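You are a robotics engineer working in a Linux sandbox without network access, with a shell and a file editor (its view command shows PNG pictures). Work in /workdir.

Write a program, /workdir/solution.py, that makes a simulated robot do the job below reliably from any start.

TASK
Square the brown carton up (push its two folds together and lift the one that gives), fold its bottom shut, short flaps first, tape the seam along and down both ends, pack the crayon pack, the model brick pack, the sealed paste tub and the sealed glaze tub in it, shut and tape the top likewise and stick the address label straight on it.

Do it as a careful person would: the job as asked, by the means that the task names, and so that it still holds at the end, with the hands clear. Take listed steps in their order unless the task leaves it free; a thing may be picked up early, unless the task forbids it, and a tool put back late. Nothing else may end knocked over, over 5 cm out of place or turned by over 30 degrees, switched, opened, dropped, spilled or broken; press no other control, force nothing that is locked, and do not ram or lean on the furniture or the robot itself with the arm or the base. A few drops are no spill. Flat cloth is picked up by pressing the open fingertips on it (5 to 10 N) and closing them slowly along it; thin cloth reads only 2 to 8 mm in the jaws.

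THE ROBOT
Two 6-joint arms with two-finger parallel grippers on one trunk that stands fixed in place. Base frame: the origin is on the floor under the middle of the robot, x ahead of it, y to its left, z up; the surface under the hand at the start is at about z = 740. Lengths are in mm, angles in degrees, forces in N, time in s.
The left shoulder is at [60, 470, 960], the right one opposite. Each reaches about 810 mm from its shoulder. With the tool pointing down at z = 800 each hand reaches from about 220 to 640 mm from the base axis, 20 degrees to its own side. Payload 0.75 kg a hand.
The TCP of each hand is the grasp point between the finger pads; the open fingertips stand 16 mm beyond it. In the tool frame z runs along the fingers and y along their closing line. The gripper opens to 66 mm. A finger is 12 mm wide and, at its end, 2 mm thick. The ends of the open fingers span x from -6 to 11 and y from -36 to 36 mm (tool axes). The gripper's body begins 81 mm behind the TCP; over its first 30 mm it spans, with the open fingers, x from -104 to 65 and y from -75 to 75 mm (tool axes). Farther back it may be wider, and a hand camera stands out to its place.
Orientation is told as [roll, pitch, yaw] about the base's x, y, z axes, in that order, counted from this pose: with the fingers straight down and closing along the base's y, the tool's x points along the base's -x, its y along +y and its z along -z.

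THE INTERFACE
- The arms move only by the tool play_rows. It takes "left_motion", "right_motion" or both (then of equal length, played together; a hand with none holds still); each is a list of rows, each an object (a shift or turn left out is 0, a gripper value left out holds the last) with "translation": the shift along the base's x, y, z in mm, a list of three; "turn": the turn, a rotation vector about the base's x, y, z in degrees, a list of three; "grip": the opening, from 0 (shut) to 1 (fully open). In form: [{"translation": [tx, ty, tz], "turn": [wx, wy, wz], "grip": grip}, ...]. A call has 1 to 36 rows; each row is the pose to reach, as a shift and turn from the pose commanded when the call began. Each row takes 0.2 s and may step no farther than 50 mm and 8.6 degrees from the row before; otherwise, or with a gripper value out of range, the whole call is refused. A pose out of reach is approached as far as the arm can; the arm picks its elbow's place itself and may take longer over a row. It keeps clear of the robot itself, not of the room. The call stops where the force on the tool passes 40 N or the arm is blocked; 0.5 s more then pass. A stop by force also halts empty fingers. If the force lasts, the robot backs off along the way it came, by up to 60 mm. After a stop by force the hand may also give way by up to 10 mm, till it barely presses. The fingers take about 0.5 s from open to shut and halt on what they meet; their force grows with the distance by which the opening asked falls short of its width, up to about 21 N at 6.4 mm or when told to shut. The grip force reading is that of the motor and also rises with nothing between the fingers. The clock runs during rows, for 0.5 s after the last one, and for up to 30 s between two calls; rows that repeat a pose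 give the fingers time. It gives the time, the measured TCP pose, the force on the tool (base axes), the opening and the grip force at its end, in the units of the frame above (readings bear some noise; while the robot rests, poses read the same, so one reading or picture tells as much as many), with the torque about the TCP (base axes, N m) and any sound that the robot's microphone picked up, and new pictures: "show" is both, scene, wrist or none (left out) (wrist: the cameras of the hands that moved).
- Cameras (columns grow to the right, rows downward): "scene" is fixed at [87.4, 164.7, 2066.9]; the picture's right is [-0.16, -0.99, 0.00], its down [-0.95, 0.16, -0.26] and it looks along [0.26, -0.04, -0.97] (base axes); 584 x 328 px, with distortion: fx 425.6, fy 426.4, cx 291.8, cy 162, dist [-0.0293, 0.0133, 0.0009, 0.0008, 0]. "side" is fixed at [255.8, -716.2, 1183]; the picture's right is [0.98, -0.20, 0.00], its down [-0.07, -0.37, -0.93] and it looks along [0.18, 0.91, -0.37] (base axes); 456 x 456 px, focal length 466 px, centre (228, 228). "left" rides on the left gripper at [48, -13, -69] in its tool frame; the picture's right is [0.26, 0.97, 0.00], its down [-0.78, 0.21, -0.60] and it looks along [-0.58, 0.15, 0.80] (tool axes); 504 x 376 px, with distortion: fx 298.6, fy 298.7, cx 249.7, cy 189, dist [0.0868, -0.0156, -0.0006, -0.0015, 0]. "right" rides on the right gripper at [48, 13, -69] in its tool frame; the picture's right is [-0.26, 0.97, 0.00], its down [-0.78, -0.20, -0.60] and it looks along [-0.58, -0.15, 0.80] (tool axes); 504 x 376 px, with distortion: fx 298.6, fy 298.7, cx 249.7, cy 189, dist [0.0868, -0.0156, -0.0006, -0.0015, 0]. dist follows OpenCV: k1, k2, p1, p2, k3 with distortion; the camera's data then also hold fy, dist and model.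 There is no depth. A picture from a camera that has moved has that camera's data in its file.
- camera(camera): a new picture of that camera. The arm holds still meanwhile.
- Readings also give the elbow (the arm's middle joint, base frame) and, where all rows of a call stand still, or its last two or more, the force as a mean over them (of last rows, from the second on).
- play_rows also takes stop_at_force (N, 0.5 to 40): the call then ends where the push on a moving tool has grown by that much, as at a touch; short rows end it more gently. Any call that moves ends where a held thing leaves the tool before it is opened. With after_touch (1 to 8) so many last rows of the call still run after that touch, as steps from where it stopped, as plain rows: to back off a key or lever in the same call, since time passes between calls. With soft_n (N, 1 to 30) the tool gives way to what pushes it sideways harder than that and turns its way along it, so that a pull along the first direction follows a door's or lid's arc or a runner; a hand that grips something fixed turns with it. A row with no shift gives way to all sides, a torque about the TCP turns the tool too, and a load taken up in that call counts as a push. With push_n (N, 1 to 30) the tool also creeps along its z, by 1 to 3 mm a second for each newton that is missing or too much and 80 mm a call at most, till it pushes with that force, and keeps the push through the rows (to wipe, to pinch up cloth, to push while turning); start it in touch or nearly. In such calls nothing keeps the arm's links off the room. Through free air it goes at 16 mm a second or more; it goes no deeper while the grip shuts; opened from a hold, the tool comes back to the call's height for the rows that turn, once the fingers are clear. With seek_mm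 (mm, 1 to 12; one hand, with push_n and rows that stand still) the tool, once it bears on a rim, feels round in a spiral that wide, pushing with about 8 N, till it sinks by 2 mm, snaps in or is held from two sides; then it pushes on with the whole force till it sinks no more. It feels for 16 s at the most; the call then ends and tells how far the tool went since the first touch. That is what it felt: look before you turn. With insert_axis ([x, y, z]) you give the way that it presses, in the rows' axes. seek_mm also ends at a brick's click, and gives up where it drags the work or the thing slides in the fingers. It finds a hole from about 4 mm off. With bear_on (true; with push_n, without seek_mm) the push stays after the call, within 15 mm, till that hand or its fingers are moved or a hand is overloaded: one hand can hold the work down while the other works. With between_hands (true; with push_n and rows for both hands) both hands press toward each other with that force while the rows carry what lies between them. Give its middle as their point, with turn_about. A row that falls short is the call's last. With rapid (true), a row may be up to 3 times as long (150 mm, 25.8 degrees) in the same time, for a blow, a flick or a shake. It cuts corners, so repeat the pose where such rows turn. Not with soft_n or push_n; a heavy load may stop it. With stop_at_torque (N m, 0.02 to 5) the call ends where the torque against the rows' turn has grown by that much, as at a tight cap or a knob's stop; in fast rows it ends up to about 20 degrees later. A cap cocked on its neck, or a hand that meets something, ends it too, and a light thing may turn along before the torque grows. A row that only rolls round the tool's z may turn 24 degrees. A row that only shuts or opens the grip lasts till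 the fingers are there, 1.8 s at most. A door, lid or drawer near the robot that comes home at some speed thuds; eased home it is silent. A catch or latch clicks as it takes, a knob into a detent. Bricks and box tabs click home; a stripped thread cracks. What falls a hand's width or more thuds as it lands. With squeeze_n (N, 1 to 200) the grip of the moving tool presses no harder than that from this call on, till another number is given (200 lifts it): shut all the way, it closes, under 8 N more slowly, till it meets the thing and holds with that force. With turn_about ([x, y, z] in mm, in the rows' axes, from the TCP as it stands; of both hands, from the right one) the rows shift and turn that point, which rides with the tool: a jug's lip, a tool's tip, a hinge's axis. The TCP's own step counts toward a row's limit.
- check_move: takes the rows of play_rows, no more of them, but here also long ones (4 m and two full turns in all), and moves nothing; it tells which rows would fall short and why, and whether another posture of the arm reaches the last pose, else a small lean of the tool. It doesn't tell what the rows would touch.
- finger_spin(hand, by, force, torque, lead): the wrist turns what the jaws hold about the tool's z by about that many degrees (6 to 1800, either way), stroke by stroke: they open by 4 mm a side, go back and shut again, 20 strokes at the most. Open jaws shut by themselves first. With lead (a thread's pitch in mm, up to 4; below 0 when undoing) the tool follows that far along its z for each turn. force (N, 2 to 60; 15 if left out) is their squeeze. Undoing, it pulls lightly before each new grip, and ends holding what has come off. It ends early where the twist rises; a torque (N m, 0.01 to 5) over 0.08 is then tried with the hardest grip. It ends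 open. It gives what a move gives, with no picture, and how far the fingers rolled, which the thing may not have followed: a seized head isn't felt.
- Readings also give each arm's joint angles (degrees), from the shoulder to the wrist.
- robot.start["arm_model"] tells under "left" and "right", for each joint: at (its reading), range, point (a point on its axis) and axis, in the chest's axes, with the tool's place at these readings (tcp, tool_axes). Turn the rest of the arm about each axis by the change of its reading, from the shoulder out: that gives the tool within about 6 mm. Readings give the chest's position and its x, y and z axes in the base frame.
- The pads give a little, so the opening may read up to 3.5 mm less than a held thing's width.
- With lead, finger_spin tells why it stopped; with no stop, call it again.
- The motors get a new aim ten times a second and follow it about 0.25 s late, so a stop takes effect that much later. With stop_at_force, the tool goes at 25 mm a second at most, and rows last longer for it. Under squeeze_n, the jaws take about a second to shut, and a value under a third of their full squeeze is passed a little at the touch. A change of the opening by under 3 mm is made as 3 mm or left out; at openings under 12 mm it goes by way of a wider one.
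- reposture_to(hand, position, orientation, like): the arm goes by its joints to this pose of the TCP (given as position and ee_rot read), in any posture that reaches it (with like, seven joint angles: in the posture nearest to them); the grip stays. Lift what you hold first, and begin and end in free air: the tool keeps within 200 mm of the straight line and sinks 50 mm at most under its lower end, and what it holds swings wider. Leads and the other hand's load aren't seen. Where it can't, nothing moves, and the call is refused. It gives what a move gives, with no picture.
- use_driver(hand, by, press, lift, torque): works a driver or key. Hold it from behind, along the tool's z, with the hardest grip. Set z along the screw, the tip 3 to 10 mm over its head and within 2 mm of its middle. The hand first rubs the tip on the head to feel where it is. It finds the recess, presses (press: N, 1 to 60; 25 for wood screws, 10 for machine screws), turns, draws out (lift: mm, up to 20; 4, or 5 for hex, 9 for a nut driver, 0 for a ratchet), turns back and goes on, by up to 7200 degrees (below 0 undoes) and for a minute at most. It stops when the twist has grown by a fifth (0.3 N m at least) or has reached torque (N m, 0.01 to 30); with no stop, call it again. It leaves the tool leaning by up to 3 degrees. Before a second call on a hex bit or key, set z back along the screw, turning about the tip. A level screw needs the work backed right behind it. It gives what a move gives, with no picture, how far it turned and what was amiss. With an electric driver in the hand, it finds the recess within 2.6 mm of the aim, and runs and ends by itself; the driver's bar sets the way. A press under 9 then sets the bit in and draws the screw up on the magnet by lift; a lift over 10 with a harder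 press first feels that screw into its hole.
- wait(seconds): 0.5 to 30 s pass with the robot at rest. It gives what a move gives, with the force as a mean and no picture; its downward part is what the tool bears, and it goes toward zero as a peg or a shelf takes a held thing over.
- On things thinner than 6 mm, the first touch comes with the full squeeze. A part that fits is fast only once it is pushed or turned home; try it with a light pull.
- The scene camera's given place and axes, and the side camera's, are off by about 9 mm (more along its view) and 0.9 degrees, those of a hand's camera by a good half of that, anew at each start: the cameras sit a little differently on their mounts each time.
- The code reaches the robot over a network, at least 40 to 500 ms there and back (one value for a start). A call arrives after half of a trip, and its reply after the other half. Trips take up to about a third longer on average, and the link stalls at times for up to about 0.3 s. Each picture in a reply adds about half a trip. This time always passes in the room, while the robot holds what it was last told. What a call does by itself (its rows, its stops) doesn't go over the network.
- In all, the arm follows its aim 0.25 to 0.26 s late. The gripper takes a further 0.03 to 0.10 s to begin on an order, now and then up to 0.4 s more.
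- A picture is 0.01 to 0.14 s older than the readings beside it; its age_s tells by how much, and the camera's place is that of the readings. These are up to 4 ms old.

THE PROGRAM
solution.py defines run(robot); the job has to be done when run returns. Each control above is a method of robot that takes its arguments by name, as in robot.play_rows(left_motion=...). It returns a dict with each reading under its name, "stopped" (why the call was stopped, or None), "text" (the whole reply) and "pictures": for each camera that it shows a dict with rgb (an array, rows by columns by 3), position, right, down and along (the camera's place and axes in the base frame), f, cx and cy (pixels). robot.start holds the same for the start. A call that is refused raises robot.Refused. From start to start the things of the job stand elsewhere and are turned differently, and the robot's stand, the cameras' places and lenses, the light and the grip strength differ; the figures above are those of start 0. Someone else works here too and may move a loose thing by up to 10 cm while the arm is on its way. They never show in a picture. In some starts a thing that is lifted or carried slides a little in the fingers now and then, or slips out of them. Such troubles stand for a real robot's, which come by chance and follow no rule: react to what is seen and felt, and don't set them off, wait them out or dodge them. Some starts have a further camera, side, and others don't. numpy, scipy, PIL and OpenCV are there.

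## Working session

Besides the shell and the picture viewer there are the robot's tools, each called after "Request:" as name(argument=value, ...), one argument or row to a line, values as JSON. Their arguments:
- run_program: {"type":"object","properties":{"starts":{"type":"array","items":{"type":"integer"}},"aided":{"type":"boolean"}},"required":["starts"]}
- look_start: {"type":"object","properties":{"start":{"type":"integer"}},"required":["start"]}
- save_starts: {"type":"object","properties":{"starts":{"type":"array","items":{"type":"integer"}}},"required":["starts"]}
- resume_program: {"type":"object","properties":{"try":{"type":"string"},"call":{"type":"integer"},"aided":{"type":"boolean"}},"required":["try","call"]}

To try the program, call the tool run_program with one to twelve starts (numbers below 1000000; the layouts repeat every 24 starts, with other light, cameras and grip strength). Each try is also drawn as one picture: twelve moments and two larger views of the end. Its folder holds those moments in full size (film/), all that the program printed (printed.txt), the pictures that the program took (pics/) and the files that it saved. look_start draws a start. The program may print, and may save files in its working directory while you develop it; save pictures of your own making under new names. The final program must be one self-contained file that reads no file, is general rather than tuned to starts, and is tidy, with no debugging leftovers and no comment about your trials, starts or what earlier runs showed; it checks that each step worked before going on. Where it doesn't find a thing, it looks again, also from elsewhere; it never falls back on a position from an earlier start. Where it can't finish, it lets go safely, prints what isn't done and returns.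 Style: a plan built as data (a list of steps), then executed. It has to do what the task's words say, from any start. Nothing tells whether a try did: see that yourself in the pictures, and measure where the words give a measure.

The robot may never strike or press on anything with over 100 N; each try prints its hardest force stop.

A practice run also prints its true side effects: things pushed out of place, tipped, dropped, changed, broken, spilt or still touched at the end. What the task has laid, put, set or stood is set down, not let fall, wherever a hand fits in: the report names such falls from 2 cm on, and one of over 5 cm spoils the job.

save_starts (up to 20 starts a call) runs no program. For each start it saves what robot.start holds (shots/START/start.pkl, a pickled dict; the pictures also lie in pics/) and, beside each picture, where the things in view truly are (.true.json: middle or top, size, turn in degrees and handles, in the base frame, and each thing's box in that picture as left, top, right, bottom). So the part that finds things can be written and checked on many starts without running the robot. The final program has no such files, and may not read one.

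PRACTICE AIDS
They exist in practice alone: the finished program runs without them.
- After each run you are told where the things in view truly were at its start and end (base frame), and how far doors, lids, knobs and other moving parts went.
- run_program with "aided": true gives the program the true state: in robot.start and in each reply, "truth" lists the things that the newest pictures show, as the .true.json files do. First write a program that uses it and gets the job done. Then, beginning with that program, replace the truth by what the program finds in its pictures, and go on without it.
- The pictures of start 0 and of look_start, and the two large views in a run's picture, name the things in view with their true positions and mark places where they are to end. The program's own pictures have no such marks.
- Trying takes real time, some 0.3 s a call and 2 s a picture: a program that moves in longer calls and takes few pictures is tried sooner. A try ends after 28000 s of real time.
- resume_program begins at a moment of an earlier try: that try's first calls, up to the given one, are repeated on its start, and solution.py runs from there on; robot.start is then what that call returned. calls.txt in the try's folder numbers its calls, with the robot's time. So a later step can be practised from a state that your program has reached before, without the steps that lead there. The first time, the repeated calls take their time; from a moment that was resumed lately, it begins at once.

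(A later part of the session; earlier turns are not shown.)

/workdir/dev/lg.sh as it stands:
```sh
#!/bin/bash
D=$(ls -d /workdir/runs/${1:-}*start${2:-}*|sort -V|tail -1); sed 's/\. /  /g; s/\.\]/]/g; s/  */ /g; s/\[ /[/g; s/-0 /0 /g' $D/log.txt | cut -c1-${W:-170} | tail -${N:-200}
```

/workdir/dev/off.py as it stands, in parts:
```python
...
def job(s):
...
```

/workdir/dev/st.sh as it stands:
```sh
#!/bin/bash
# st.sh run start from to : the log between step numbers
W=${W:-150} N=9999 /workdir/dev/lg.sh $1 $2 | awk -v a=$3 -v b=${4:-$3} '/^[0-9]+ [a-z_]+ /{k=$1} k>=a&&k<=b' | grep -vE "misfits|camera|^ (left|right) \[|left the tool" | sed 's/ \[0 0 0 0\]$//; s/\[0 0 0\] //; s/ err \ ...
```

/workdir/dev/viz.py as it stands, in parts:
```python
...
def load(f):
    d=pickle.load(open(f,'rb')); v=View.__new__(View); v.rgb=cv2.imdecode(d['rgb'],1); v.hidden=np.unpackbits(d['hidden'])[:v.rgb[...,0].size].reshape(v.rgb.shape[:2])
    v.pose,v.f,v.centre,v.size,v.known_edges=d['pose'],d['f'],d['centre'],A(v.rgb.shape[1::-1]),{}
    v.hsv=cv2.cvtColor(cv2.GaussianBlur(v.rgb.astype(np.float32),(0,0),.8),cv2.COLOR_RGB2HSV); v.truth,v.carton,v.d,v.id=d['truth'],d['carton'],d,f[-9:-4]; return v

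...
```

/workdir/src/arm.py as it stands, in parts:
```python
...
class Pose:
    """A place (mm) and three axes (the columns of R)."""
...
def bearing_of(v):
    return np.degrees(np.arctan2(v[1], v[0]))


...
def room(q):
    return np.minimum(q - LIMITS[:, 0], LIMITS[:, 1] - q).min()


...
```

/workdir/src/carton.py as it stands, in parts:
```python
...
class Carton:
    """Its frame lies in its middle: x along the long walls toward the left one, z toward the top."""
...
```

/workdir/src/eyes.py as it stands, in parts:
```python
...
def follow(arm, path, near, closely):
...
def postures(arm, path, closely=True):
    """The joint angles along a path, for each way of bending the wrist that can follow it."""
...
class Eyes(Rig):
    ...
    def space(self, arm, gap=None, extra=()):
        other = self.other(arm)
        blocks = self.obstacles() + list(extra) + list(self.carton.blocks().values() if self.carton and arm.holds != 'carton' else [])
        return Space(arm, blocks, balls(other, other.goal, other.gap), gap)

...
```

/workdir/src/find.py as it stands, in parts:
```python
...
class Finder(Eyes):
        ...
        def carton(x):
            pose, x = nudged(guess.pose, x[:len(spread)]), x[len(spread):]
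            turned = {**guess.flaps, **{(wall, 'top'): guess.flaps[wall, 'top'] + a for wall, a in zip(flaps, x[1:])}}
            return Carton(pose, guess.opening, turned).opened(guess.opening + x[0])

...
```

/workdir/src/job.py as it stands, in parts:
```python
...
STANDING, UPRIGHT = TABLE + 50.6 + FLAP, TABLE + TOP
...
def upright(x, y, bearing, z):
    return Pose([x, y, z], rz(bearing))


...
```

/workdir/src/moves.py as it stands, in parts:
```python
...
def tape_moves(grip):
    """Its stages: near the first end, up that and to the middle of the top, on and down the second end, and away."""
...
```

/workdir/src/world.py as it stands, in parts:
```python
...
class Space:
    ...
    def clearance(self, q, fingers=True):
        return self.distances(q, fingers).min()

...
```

```bash
cd /workdir && cat src/world.py dev/off.py; cat > /tmp/a.py <<'E'
import sys; sys.path.insert(0,'/workdir/dev')
from off import *
R=Arm('right')
def tipped(gun,phi,th=0,yaw=0):
    P=Pose([0,-12,-29]); return gun@P@Pose(R=rz(yaw)@ry(th)@rx(phi))@P.inv()
for x,y,yaw in ((632,-386,6),(560,-450,-15),(560,-450,15),(560,-370,-15),(560,-370,15)):
    gun=Pose([x,y,769],rz(yaw))
    for near in ([0,0,0,0,60,0],[0,0,0,180,-60,0],[0,0,0,-180,-60,0])[:2]:
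        q=A(near,float); o=[]
        for phi in (0,6,30,60,90):
            q=R.ik(tipped(gun,phi)@GUN_GRIP,q); o.append(q.round().astype(int))
        print(x,y,yaw,*o)
f=upright(415,-127,113,STANDING)
print([t[0].round() for t in postures(R,[f@m.poses[1] for m in sum(tape_moves(GUN_GRIP),[])],False)])
print([t[-1].round() for t in postures(R,[f@m.poses[1] for m in sum(tape_moves(GUN_GRIP),[])],False)])
E
python3 /tmp/a.py
```

```text
from things import *

# ---------------------------------------------------------------- keeping clear

FINGER = A([(14.5, -.5, 6, 1.6, 1.5), (11, -1.2, 6.3, 2.6, 2.3), (6, -2.3, 6.6, 4, 3.2), (0, -3.5, 7, 5.5, 4.2), (-9, -5.3, 7.5, 7.8, 5.5),
            (-20, -7.5, 8.3, 10.5, 7), (-33, -8, 9, 13, 10), (-49, -9, 9, 15, 13), (-67, -10, 10, 16, 15)])
BODY = A([(0, y, -96, 17) for y in range(-60, 61, 20)] + [(50, y, -82, 18) for y in (-8, 8)]
         + [(35, 0, -108, 22), (-45, 0, -112, 27), (-82, 0, -112, 28), (0, 0, -125, 36), (0, 0, -160, 36), (0, 0, -200, 42)], float)


def finger_balls(gap):
    return A([(x, side * (gap / 2 + y), z, r) for z, *xs, y, r in FINGER for x in xs for side in (-1, 1)])


def balls(arm, q, gap, fingers=True, load=True):
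    """The arm, its hand and what that holds, as balls: middles and radii."""
    tool, elbow, wrist, joints = arm.chain(q + arm.error[:6])
    hand = np.vstack([BODY] + [finger_balls(gap)] * fingers + [arm.carried] * load)
    bend = arm.shoulder + turn(joints[1] * -11.3) @ (elbow - arm.shoulder) * .95
    links = [elbow + (wrist - elbow) * k / 6 for k in range(6)] + [bend + (arm.shoulder - bend) * k / 5 for k in range(4)]
    return arm.base(arm.error)(np.vstack([tool(hand[:, :3]), links])), np.r_[hand[:, 3], [36] * len(links)]


class Space:
    """What one arm has to keep clear of."""

    def __init__(self, arm, blocks, other=None, gap=None):
        self.arm, self.gap = arm, arm.gap if gap is None else gap
        self.middles = A([b.pose.p for b in blocks])
        self.axes = A([b.pose.R for b in blocks])
        self.halves = A([b.size / 2 for b in blocks])
        self.other = other

    def to_blocks(self, points):
        over = np.abs((points - self.middles[:, None]) @ self.axes) - self.halves[:, None]
        return np.linalg.norm(np.maximum(over, 0), axis=2) + np.minimum(over.max(2), 0)

    def distances(self, q, fingers=True):
        points, radii = balls(self.arm, q, self.gap, fingers)
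        found = (self.to_blocks(points) - radii).min(1)
        if self.other is None:
            return found
        return np.r_[found, (np.linalg.norm(points[:, None] - self.other[0], axis=2) - self.other[1] - radii[:, None]).min()]

    def clearance(self, q, fingers=True):
        return self.distances(q, fingers).min()

    def clearance_of(self, pose, gap):
        """That of the fingers alone, at this pose of the hand."""
        fingers = finger_balls(gap)
        return (self.to_blocks(pose(fingers[:, :3])) - fingers[:, 3]).min()

    def free(self, a, b, need):
        """Whether the straight way in joint space keeps the clearance that need asks for."""
        reach = np.abs(b - a) @ [12, 12, 9, 4, 4.5, 2]
        done = 0.0
        while done < 1:
            q = a + (b - a) * done
            spare = self.clearance(q) - need(q)
            if spare < 0:
                return False
            done += max(spare, 6) / max(reach, 1)
        return True

    def route(self, start, goal, margin=25):
        """Joint angles to pass through, found by growing a tree from either end."""
        weight = A([3, 3, 2, .7, 1, .5])
        ends = [(q, self.clearance(q) - 1.5, self.arm.fk(q).p) for q in (start, goal)]

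        def need(q):
            p = self.arm.fk(q).p
            return min([margin] + [c + .12 * np.linalg.norm(p - at) for _, c, at in ends])

        if self.free(start, goal, need):
            return [goal]
        chance = np.random.default_rng(0)
        trees = [[(start, None)], [(goal, None)]]
        for i in range(1500):
            aim = np.clip(start + (goal - start) * chance.random() + chance.normal(size=6) * (15 + i / 8) * A([.6, .6, .6, 1, 1, 1]), *(LIMITS + [4, -4]).T)
            tips = []
            for tree in trees:
                near = min(tree, key=lambda node: np.linalg.norm((node[0] - aim) * weight))
                for share in (1, .4, .15):
                    q = near[0] + (aim - near[0]) * share
                    if self.free(near[0], q, need):
                        tree.append((q, near))
                        tips += tree[-1:] if share == 1 else []
                        break
            if len(tips) == 2:
                way = branch(tips[0])[::-1] + branch(tips[1])[1:]
                short = [0]
                while short[-1] < len(way) - 1:
                    short.append(next(k for k in range(len(way) - 1, short[-1], -1) if k == short[-1] + 1 or self.free(way[short[-1]], way[k], need)))
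                return [way[k] for k in short[1:]]
        raise Unreachable(f'no free way for the {self.arm.name} arm')


def branch(node):
    return [node[0]] + branch(node[1]) if node else []
"""offline job on a layout"""
import sys; sys.path.insert(0,'/workdir/dev')
from viz import *
from job import *
LAY=pickle.load(open('/workdir/tmp/layouts.pkl','rb'))
FIX={1:(467,-354,0),5:(504,-345,12),8:(421,-406,5),16:(460,-303,10),17:(457,-385,0),18:(502,-379,5),20:(570,-390,0),23:(457,-385,0),19:(532,-407,-10)}
def job(s):
    class F: start=pickle.load(open(f'/workdir/shots/{s}/start.pkl','rb'))
    b=Job(F); l=LAY[s]; b.things={}
    for n,P in l['things'].items(): b.know(n,P)
    if s in FIX: x,y,a=FIX[s]; b.know('tape gun',Pose([x,y,769],rz(a))@Pose([105.5,-60.5,0]))
    if l['board']['centre'][0]: b.things['tray']=[Block(Pose(l['board']['centre'],rz(l['board']['yaw'])),[200,170,8])]
    b.carton=l['carton']
    for a in b.arms: a.goal=a.q=a.ik(tip_at([290,-430*a.side,1030],tilt(0,10)))
    return b
632 -386 6 [  14   29  106    0   47 -172] [ 10  29 106   8  47 179] [ -4  31 105  35  57 147] [-17  45  96  52  81 126] [-23  65  81  63 107 120]
632 -386 6 [  14   29  106 -180  -47    8] [  10   29  106 -172  -47   -1] [  -4   31  105 -145  -57  -33] [ -17   45   96 -128  -81  -54] [ -23   65   81 -117 -107  -60]
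560 -450 -15 [  16   23  119    2   40 -151] [  12   20  122   10   37 -161] [  -5   19  129 -130  -40  -32] [ -24   32  128 -111  -66  -68] [ -34   55  116 -110  -93  -82]
560 -450 -15 [  16   23  119 -178  -40   29] [  12   20  122 -170  -37   19] [  -5   19  129 -130  -40  -32] [ -24   32  128 -111  -66  -68] [ -34   55  116 -110  -93  -82]
560 -450 15 [  1  19 126  -1  37 167] [ -3  19 124   8  41 156] [-18  26 114  27  61 129] [-29  44  97  37  90 117] [-34  67  76  46 118 116]
560 -450 15 [  1  19 126 179 -37 -13] [  -3   19  124 -172  -41  -24] [ -18   26  114 -153  -61  -51] [ -29   44   97 -143  -90  -63] [ -34   67   76 -134 -118  -64]
560 -370 -15 [  27   26  112    2   43 -139] [  24   24  116    9   39 -148] [  10   19  128 -124  -34  -24] [ -9  31 133 -96 -60 -70] [-20  54 124 -97 -90 -88]
560 -370 -15 [  27   26  112 -178  -43   41] [  24   24  116 -171  -39   32] [  10   19  128 -124  -34  -24] [ -9  31 133 -96 -60 -70] [-20  54 124 -97 -90 -88]
560 -370 15 [  15   20  123    0   39 -180] [ 11  20 123   9  40 169] [ -5  24 118  33  56 136] [-19  41 105  45  83 118] [-25  62  88  52 109 113]
560 -370 15 [  15   20  123 -180  -39    0] [  11   20  123 -171  -40  -11] [  -5   24  118 -147  -56  -44] [ -19   41  105 -135  -83  -62] [ -25   62   88 -128 -109  -67]
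[array([ -7.,   3., 132., -37., -53.,  70.])]
[array([ 53., -10., 119.,  58., -36., -53.])]
```

```bash
cd /workdir && python3 -c "
import pickle
s=pickle.load(open('shots/0/start.pkl','rb')); print([(j['range']) for j in s['arm_model']['right']['joints']] if 'joints' in s['arm_model']['right'] else s['arm_model']['right'])"; cat runs/09[0-6]*/track.txt | awk '{for(i=4;i<=9;i++){v=$i+$(i+6); if(v>M[i])M[i]=v; if(v<m[i])m[i]=v}} END{for(i=4;i<=9;i++)print i-3,m[i],M[i]}'
```

```text
{'at': [62.71, 30.19, 0.0, 50.78, 0.11, 99.98, 62.45], 'range': [[-175.0, 175.0], [-104.0, 70.0], [0.0, 0.0], [2.0, 178.0], [-175.0, 175.0], [-105.0, 126.0], [-175.0, 175.0]], 'point': [[60.0, -470.0, -48.1], [60.0, -470.0, 0.0], [60.0, -470.0, 0.0], [152.8, -290.2, 229.4], [243.3, -114.7, 260.7], [288.6, -26.9, 276.4], [287.6, -28.3, 171.7]], 'axis': [[0.0, 0.0, 1.0], [-0.8887, 0.4585, 0.0], [0.0, 0.0, 0.0], [-0.8887, 0.4585, 0.0], [0.4528, 0.8777, 0.1569], [-0.8888, 0.4582, 0.0019], [-0.0093, -0.014, -0.9999]], 'slides': [False, False, False, False, False, False, False], 'tcp': [286.8, -29.7, 76.7], 'tool_axes': [[-1.0, -0.0041, 0.0086], [-0.0042, 0.9999, -0.0139], [-0.0085, -0.014, -0.9999]]}
1 -8.616 84.199
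2 -32.493 59.008
3  151.012
4 -161.032 160.959
5 -103.535 121.884
6 -171.29 173.786
```

```bash
cd /workdir && cat dev/ed.py; cat > /tmp/a.py <<'E'
import sys; sys.path.insert(0,'/workdir/dev')
from off import *
def tipped(u,th,phi=55):
    P=Pose([0,-12,-29]); return P@Pose(R=ry(th*u)@rx(phi*u))@P.inv()
for s in range(24):
    b=job(s); gun=b.places['tape gun']; R=b.R; o=[]
    b.carton=Carton(upright(412,-127,114,STANDING)); b.carton.set(WALLS,90)
    for th in (0,12):
        path=[gun@tipped(u,th)@GUN_GRIP for u in np.linspace(.15,1,6)]; path.append(path[-1]+90*Z)
        tr=follow(R,path,A([0,0,0,-170,-50,0]),True); g=b.things.pop('tape gun',None); sp=b.space(R,21)
        o+=['room %.0f %.0f clear %.0f'%(room(tr[0]),min(map(room,tr[5:])),min(sp.clearance(q) for q in tr)),tr[-1].round().astype(int)]
    print(s,gun.p.round()[:2],'%.0f'%bearing_of(gun.R[:,0]),*o)
E
python3 /tmp/a.py
```

```text
def sub(f,a,b,n=1):
    p='/workdir/'+(f if '/' in f else 'src/'+f); s=open(p).read(); assert s.count(a)>=1,(f,a[:60]); open(p,'w').write(s.replace(a,b) if n==0 else s.replace(a,b,n))
def cut(f,a,b,new):
    """replace from the start of a up to (not including) b; b None = end"""
    p='/workdir/'+(f if '/' in f else 'src/'+f); s=open(p).read(); i=s.index(a); j=len(s) if b is None else s.index(b,i); open(p,'w').write(s[:i]+new+s[j:])
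0 [ 564. -376.] -5 room 9 34 clear 12 [ -13   15  125 -121  -70  -46] room 9 25 clear 14 [ -12   16  115 -127  -80  -27]
1 [ 572. -414.] 0 room 8 26 clear -6 [ -20   20  117 -130  -79  -48] room 8 16 clear 29 [ -18   21  106 -133  -89  -30]
2 [ 679. -491.] -4 room 6 18 clear -6 [ -24   36   87 -130  -87  -37] room 5 7 clear 28 [ -22   39   74 -132  -98  -19]
3 [ 650. -443.] 6 room 6 14 clear -6 [ -21   35   88 -135  -91  -42] room 5 2 clear 29 [ -19   39   75 -136 -103  -25]
4 [ 706. -457.] -5 room 5 21 clear -6 [ -19   38   84 -128  -84  -33] room 5 8 clear 29 [ -17   42   69 -130  -97  -14]
5 [ 620. -382.] 12 room 6 15 clear -6 [ -16   32   95 -135  -90  -45] room 5 4 clear 29 [ -14   34   83 -137 -101  -28]
6 [ 608. -441.] 12 room 6 11 clear -6 [ -24   33   93 -140  -94  -49] room 5 -0 clear 29 [ -21   35   81 -141 -105  -32]
7 [ 657. -446.] -9 room 6 27 clear -6 [ -18   28  102 -124  -76  -38] room 6 18 clear 29 [ -17   30   90 -128  -87  -20]
8 [ 531. -457.] 5 room 8 19 clear -6 [ -30   20  116 -139  -86  -55] room 7 9 clear 29 [ -27   21  107 -142  -96  -38]
9 [ 695. -394.] -5 room 6 25 clear 15 [ -11   33   92 -124  -77  -33] room 6 16 clear 34 [ -11   37   79 -127  -89  -14]
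10 [ 634. -383.] 5 room 6 21 clear -3 [ -15   30   99 -130  -84  -42] room 6 10 clear 30 [ -13   32   87 -133  -95  -24]
11 [ 624. -410.] 15 room 5 9 clear -6 [ -20   36   88 -139  -96  -47] room 4 -2 clear 29 [ -17   38   75 -140 -107  -30]
12 [ 630. -411.] -10 room 7 30 clear 13 [ -14   22  112 -120  -71  -40] room 7 24 clear 34 [ -14   24  101 -125  -81  -21]
13 [ 600. -442.] 9 room 6 14 clear -6 [ -24   30   98 -138  -91  -49] room 5 3 clear 29 [ -21   32   87 -140 -102  -32]
14 [ 567. -439.] 1 room 8 23 clear -6 [ -24   21  115 -133  -82  -50] room 8 13 clear 29 [ -22   22  105 -136  -92  -32]
15 [ 673. -410.] 16 room 4 4 clear -6 [ -18   44   71 -138 -101  -40] room 3 -9 clear 29 [ -16   49   55 -137 -114  -22]
16 [ 574. -344.] 10 room 8 24 clear 20 [ -12   23  111 -131  -81  -47] room 7 13 clear 24 [ -10   24  100 -134  -92  -29]
17 [ 562. -446.] 0 room 8 23 clear -6 [ -25   20  116 -133  -82  -50] room 8 13 clear 29 [ -23   21  106 -136  -92  -33]
18 [ 612. -430.] 5 room 7 18 clear -6 [ -21   29  101 -134  -87  -46] room 6 7 clear 29 [ -19   31   89 -136  -98  -28]
19 [ 625. -485.] -10 room 7 27 clear -6 [ -24   25  108 -127  -78  -42] room 7 16 clear 29 [ -23   27   96 -130  -89  -24]
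20 [ 676. -450.] 0 room 6 18 clear -6 [ -20   36   88 -131  -87  -38] room 5 6 clear 29 [ -19   39   74 -133  -99  -20]
21 [ 684. -433.] -6 room 6 25 clear -6 [ -16   32   94 -125  -78  -35] room 6 15 clear 29 [ -15   35   81 -128  -90  -17]
22 [ 575. -439.] 1 room 8 23 clear -6 [ -24   22  113 -132  -82  -49] room 7 13 clear 29 [ -22   23  103 -136  -92  -31]
23 [ 562. -446.] 0 room 8 23 clear -6 [ -25   20  116 -133  -82  -50] room 8 13 clear 29 [ -23   21  106 -136  -92  -33]
```

```bash
cd /workdir && dev/st.sh 096 112 25 40 | grep -v "^ *\. " | cut -c1-190 | head -50
```

```text
25 bring_to_work @968
 carton 0985l [416 -130 792] 112 open 87 [88 95 -7 -8] share 0.72/527 e 0 [87 93 -6 -7]
26 fold_long_flaps @990
 1002 l[-13 101 116][2 1 1] g0 r[13 -102 115][-1 1 1] g0 c [55 0 0] [0 0 -4] 88 [87 93 -6 -7]
 OFF 1003 left [18 9 1] [66 46 57 2 32 21] left joints allow a turn about the tool's z of: [190.0, -150.0] right joints allow a turn about the tool's 
 1004 l[-14 85 113][2 -21 1] g0 r[14 -85 113][4 4 -0] g0 c [55 -1 0] [0 0 -4] 88 [87 93 16 6]
 OFF 1005 left [21 12 -0] [65 46 57 3 32 17] left joints allow a turn about the tool's z of: [190.0, -160.0] right joints allow a turn about the tool'
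 1006 l[-13 73 112][3 -25 -0] g0 r[13 -73 112][5 5 -5] g0 c [55 0 0] [0 0 -4] 88 [88 93 27 18]
 OFF 1007 left [25 13 1] [64 46 58 5 32 11] left joints allow a turn about the tool's z of: [180.0, -160.0] right joints allow a turn about the tool's
 1008 l[-10 61 109][3 -28 1] g0 r[10 -61 109][6 7 -6] g0 c [55 -1 0] [0 0 -4] 88 [88 93 38 29]
 OFF 1009 left [23 13 -3] [62 46 60 7 31 3] left joints allow a turn about the tool's z of: [180.0, -170.0] right joints allow a turn about the tool's
 1010 l[-5 50 104][4 -26 -3] g0 r[6 -50 104][7 8 -6] g0 c [55 0 0] [0 0 -4] 88 [88 93 49 41]
 OFF 1011 left [19 11 -2] [61 45 61 8 30 -5] left joints allow a turn about the tool's z of: [170.0, -180.0] right joints allow a turn about the tool'
 1012 l[-1 40 96][3 -22 -2] g0 r[1 -40 96][6 7 -6] g0 c [55 -1 0] [0 0 -4] 88 [89 93 56 53]
 OFF 1013 left [13 10 -6] [60 45 63 10 30 -11] left joints allow a turn about the tool's z of: [160.0, -180.0] right joints allow a turn about the too
 1014 l[4 32 87][5 -16 -6] g0 r[-4 -32 87][2 6 -6] g0 c [55 -1 0] [0 0 -4] 88 [89 93 67 64]
 1016 l[8 27 76][4 -11 -2] g0 r[-8 -27 76][2 4 -5] g0 c [55 -1 0] [0 0 -4] 88 [89 93 72 76]
 1018 l[11 23 64][2 -9 -1] g0 r[-11 -23 64][4 4 -2] g0 c [55 -1 0] [0 0 -4] 88 [90 93 82 84]
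 1020 l[12 23 52][2 -9 2] g0 r[-12 -23 52][5 3 3] g0 c [55 -1 0] [0 0 -4] 88 [90 93 90 90]
 1022 l[12 25 51][2 -11 3] g0 r[-12 -25 51][5 5 4] g0 c [55 -1 0] [0 0 -4] 88 [91 93 90 90]
 1024 l[20 35 59][3 -9 -0] g0 c [55 -1 0] [0 0 -4] 88 [91 93 84 90]
 1026 l[32 25 61][0 2 2] g22 c [55 -1 -0] [0 0 -4] 88 [91 93 79 90]
 1028 l[44 14 62][-1 6 2] g44 c [55 -1 -0] [0 0 -4] 88 [91 93 77 90]
 1030 l[55 4 63][-1 4 3] g66 c [55 -2 0] [0 0 -4] 88 [91 93 78 90]
 1032 l[66 0 54][0 1 1] g66 c [55 -2 0] [0 0 -4] 88 [91 93 86 90]
 1034 l[66 0 54][1 1 1] g66 c [55 -2 0] [0 0 -4] 88 [91 93 86 90]
 1036 l[66 0 54][2 1 -2] g66 c [55 -2 0] [0 0 -4] 88 [91 93 90 90]
 1038 r[-57 -25 91][0 2 -0] g0 c [55 -1 0] [0 0 -4] 88 [91 93 90 90]
 carton 1042r [417 -130 792] 111 open 87 [90 90 92 90] share 0.64/475 e -1 [91 93 90 90]
27 fetch_gun @1044
 find tape gun 1050 [575 -355 769] e
 confirm tape gun 1056 [574 -355 769] e
28 tape @1061
 grip 1066 pitch 0.8 [2.3 0.1 -0.1] share 0.05/3 e [-58.9 -34.9 3 ]
FAILED @1066 Failed('the gun does not show in the hand') tape:335 measure_gun:327
None recover @1067
 carton 1083l [411 -121 792] 111 open 87 [89 95 45 42] share 0.63/494 e -1 [88 93 45 43]
25 bring_to_work @1088
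 OFF 1100 right [8 -7 11] [5 53 87 74 93 -141] left joints allow a turn about the tool's z of: [180.0, -160.0] right joints allow a turn about the too
 OFF 1106 left [8 9 -8] [52 42 113 -21 -55 9] left joints allow a turn about the tool's z of: [180.0, -160.0] right joints allow a turn about the tool
 STOP 1108 stopped in row 4 (right hand): the force on the tool passed its limit at 40 N (the readings are from after the stop); the commanded pose is
 STOP 1111 stopped in row 3 (right hand): the force on the tool passed its limit at 40 N (the readings are from after the stop); the commanded pose is
 STOP 1114 stopped in row 3 (right hand): the force on the tool passed its limit at 40 N (the readings are from after the stop); the commanded pose is
 STOP 1117 stopped in row 3 (right hand): the force on the tool passed its limit at 40 N (the readings are from after the stop); the commanded pose is
 STOP 1120 stopped in row 3 (right hand): the force on the tool passed its limit at 40 N (the readings are from after the stop); the commanded pose is
FAILED @1122 Stopped('stopped in row 3 (right hand): the force on the tool passed its limit at 40 N (the readings are from after the stop); the comman
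None recover @1123
 carton 1133l [432 -118 792] 112 open 88 [88 95 45 42] share 0.66/496 e 0 [88 93 45 43]
25 bring_to_work @1138
 carton 1165l [410 -129 792] 110 open 88 [88 95 45 39] share 0.58/420 e 0 [88 93 44 40]
```

```bash
cd /workdir && dev/st.sh 096 101 25 26 | grep -v OFF | cut -c1-150 | head -26;  dev/st.sh 096 112 25 40 | grep -v "^ *\. \|OFF" | cut -c1-190 | sed -n 24,50p
```

```text
25 bring_to_work @931
 carton 0947l [417 -130 792] 113 open 87 [95 95 -7 -8] share 0.73/619 e 0 [95 95 -7 -7]
26 fold_long_flaps @952
 964 l[-13 101 116][-1 -5 1] g0 r[13 -102 115][2 -1 -2] g0 c [0 0 0] 88 [95 95 -7 -7]
 966 l[-14 85 113][-1 -21 5] g0 r[14 -85 113][5 2 -1] g0 c [0 0 0] 88 [95 95 15 5]
 968 l[-13 73 112][2 -28 3] g0 r[13 -73 112][7 3 -5] g0 c [0 0 0] 88 [95 95 29 16]
 970 l[-10 61 109][2 -48 6] g0 r[10 -61 109][8 5 -6] g0 c [0 0 0] 88 [95 95 7 26]
 972 l[-5 50 104][5 -46 -0] g0 r[6 -50 104][10 5 -7] g0 c [-1 3 0] [0 0 -0] 88 [95 95 7 35]
 974 l[-1 40 96][7 -38 -7] g0 r[1 -40 96][12 4 -9] g0 c [-1 5 0] [0 0 -1] 88 [95 95 7 48]
 976 l[4 32 87][3 -28 -1] g0 r[-4 -32 87][6 2 -7] g0 c [-2 8 0] [0 0 -2] 88 [95 95 7 59]
 978 l[8 27 76][4 -19 -5] g0 r[-8 -27 76][4 1 -6] g0 c [-2 8 0] [0 0 -2] 88 [95 95 7 73]
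 980 l[11 23 64][1 -14 3] g0 r[-11 -23 64][6 0 -2] g0 c [-2 8 0] [0 0 -2] 88 [95 95 7 82]
 982 l[12 23 52][-2 -13 16] g0 r[-12 -23 52][6 0 3] g0 c [-3 8 0] [0 0 -2] 88 [95 95 6 90]
 984 l[12 25 51][0 -15 14] g0 r[-12 -25 51][6 2 4] g0 c [-3 8 0] [0 0 -2] 88 [95 95 6 90]
 986 l[20 35 59][-6 4 15] g0 c [-3 8 0] [0 0 -2] 88 [95 95 -10 90]
 988 l[32 25 61][0 -7 6] g22 c [-3 8 0] [0 0 -2] 88 [95 95 -2 90]
 990 l[44 14 62][2 -12 -1] g44 c [-3 8 0] [0 0 -2] 88 [95 95 -2 90]
 992 l[55 4 63][4 -14 -2] g66 c [-3 8 0] [0 0 -2] 88 [95 95 -2 90]
 994 l[66 0 54][1 -9 -1] g66 c [-3 8 0] [0 0 -2] 88 [95 95 -2 90]
 996 l[66 0 54][1 -9 -2] g66 c [-3 8 0] [0 0 -2] 88 [95 95 -2 90]
 998 l[66 0 54][2 -9 -2] g66 c [-3 8 0] [0 0 -2] 88 [95 95 -2 90]
 1000 r[-57 -25 91][3 -1 -1] g0 c [-3 8 0] [0 0 -2] 88 [95 95 -2 90]
 carton 1004r [411 -137 792] 111 open 87 [90 90 -2 90] share 0.68/492 e 0 [95 95 -2 90]
FAILED @1006 Failed('the long flaps do not stay down') fold_long_flaps:298
None recover @1007
 carton 1015l [403 -126 792] 115 open 87 [95 95 -3 42] share 0.69/558 e 0 [95 95 -2 43]
27 fetch_gun @1044
 find tape gun 1050 [575 -355 769] e
 confirm tape gun 1056 [574 -355 769] e
28 tape @1061
 grip 1066 pitch 0.8 [2.3 0.1 -0.1] share 0.05/3 e [-58.9 -34.9 3 ]
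FAILED @1066 Failed('the gun does not show in the hand') tape:335 measure_gun:327
None recover @1067
 carton 1083l [411 -121 792] 111 open 87 [89 95 45 42] share 0.63/494 e -1 [88 93 45 43]
25 bring_to_work @1088
 STOP 1108 stopped in row 4 (right hand): the force on the tool passed its limit at 40 N (the readings are from after the stop); the commanded pose is
 STOP 1111 stopped in row 3 (right hand): the force on the tool passed its limit at 40 N (the readings are from after the stop); the commanded pose is
 STOP 1114 stopped in row 3 (right hand): the force on the tool passed its limit at 40 N (the readings are from after the stop); the commanded pose is
 STOP 1117 stopped in row 3 (right hand): the force on the tool passed its limit at 40 N (the readings are from after the stop); the commanded pose is
 STOP 1120 stopped in row 3 (right hand): the force on the tool passed its limit at 40 N (the readings are from after the stop); the commanded pose is
FAILED @1122 Stopped('stopped in row 3 (right hand): the force on the tool passed its limit at 40 N (the readings are from after the stop); the comman
None recover @1123
 carton 1133l [432 -118 792] 112 open 88 [88 95 45 42] share 0.66/496 e 0 [88 93 45 43]
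25 bring_to_work @1138
 carton 1165l [410 -129 792] 110 open 88 [88 95 45 39] share 0.58/420 e 0 [88 93 44 40]
26 fold_long_flaps @1170
 1180 l[-2 41 110][0 0 1] g0 r[5 -47 114][1 1 1] g0 c [57 1 0] [0 0 -4] 88 [88 93 44 40]
 1182 l[0 39 94][5 -30 -2] g0 r[2 -43 99][5 7 -5] g0 c [57 1 0] [0 0 -4] 88 [89 93 47 48]
 1184 l[3 35 90][7 -29 -5] g0 r[-1 -38 94][6 7 -10] g0 c [57 1 0] [0 0 -4] 88 [89 93 45 59]
 1186 l[5 31 85][6 -29 -3] g0 r[-3 -34 89][5 7 -8] g0 c [57 1 0] [0 0 -4] 88 [89 93 46 64]
 1188 l[7 28 80][5 -29 -1] g0 r[-6 -30 83][4 6 -8] g0 c [57 1 0] [0 0 -4] 88 [89 93 48 70]
 1190 l[9 26 75][5 -29 1] g0 r[-8 -27 77][5 5 -7] g0 c [57 1 0] [0 0 -4] 88 [89 93 51 75]
 1192 l[10 24 69][4 -29 3] g0 r[-10 -25 71][5 6 -6] g0 c [58 3 0] [0 0 -4] 88 [90 93 55 81]
```

```bash
cd /workdir && for s in 101 106 112; do dev/st.sh 096 $s 10 10 | grep -v OFF | sed -n 2,12p | sed -E 's/ g0//g; s/ c \[[^]]*\]( \[[^]]*\])? [0-9]+ \[[0-9]+ [0-9]+/ [/' ; echo; done
```

```text
 327 l[-14 95 118][1 1 4] r[14 -94 118][0 1 2] [ 0 -1]
 329 l[-14 79 113][0 -8 7] r[14 -79 113][3 2 6] [ 8 7]
 331 l[-12 68 111][-1 -6 7] r[12 -68 111][3 2 5] [ 16 16]
 333 l[-8 57 107][0 -13 3] r[8 -57 107][6 4 4] [ 30 27]
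 335 l[-4 47 102][0 -7 3] r[4 -47 102][8 5 3] [ 37 38]
 337 l[1 38 94][0 -5 1] r[-1 -38 94][9 5 2] [ 47 49]
 339 l[5 31 85][1 -4 0] r[-5 -31 85][4 2 1] [ 58 60]
 341 l[9 26 74][2 -4 -1] r[-9 -26 74][0 0 -1] [ 72 72]
 343 l[11 23 63][2 -3 4] r[-11 -23 63][2 2 -1] [ 78 83]
 345 l[12 23 52][0 -3 3] r[-12 -23 52][3 2 4] [ 90 90]
 347 l[12 25 51][1 -7 4] r[-12 -25 51][3 2 4] [ 90 90]

 300 l[-14 94 118][1 -1 -4] r[14 -94 118]g0 [ 0 -1]
 302 l[-14 78 113][-1 -7 -0] r[14 -79 113][1 1 2] [ 10 9]
 304 l[-12 67 111][1 -2 -0] r[12 -67 111][2 1 1] [ 15 18]
 306 l[-8 56 107][0 -7 -0] r[8 -57 107][3 3 -1] [ 26 29]
 308 l[-4 46 101][-1 -2 1] r[4 -47 101][5 3 -2] [ 32 41]
 310 l[1 38 94][0 -1 0] r[-1 -38 94][6 4 -3] [ 43 53]
 312 l[5 31 84][1 -1 -2] r[-5 -31 85][0 1 -3] [ 58 64]
 314 l[9 26 74][0 -2 0] r[-9 -26 74][3 2 -4] [ 68 75]
 316 l[11 23 63][-1 -1 5] r[-11 -23 63][5 1 -2] [ 76 84]
 318 l[12 23 52][0 -2 3] r[-12 -23 52][6 1 3] [ 90 90]
 320 l[12 25 51][1 -5 3] r[-12 -25 51][6 2 4] [ 90 90]

 376 l[-14 95 118][0 0 -0] r[14 -95 118][0 -1 0] [ 0 -1]
 378 l[-14 79 113][-2 -11 3] r[14 -79 113][2 0 5] [ 10 7]
 380 l[-12 68 111][0 -5 3] r[12 -68 111][3 2 4] [ 15 16]
 382 l[-8 57 107][0 -10 2] r[8 -57 107][5 3 1] [ 26 29]
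 384 l[-4 47 102][0 -6 0] r[4 -47 102][7 4 -0] [ 34 41]
 386 l[1 38 94][0 1 1] r[-1 -38 94][6 3 0] [ 39 51]
 388 l[5 31 85][-1 2 3] r[-5 -31 85][1 3 -3] [ 48 65]
 390 l[9 26 74][1 3 0] r[-9 -26 74][3 3 -3] [ 64 76]
 392 l[11 23 63][0 2 3] r[-11 -23 63][4 3 -2] [ 75 86]
 394 l[12 23 52][-1 1 4] r[-12 -23 52][5 3 3] [ 89 90]
 396 l[12 25 51][0 -1 3] r[-12 -25 51][5 4 4] [ 90 90]
```

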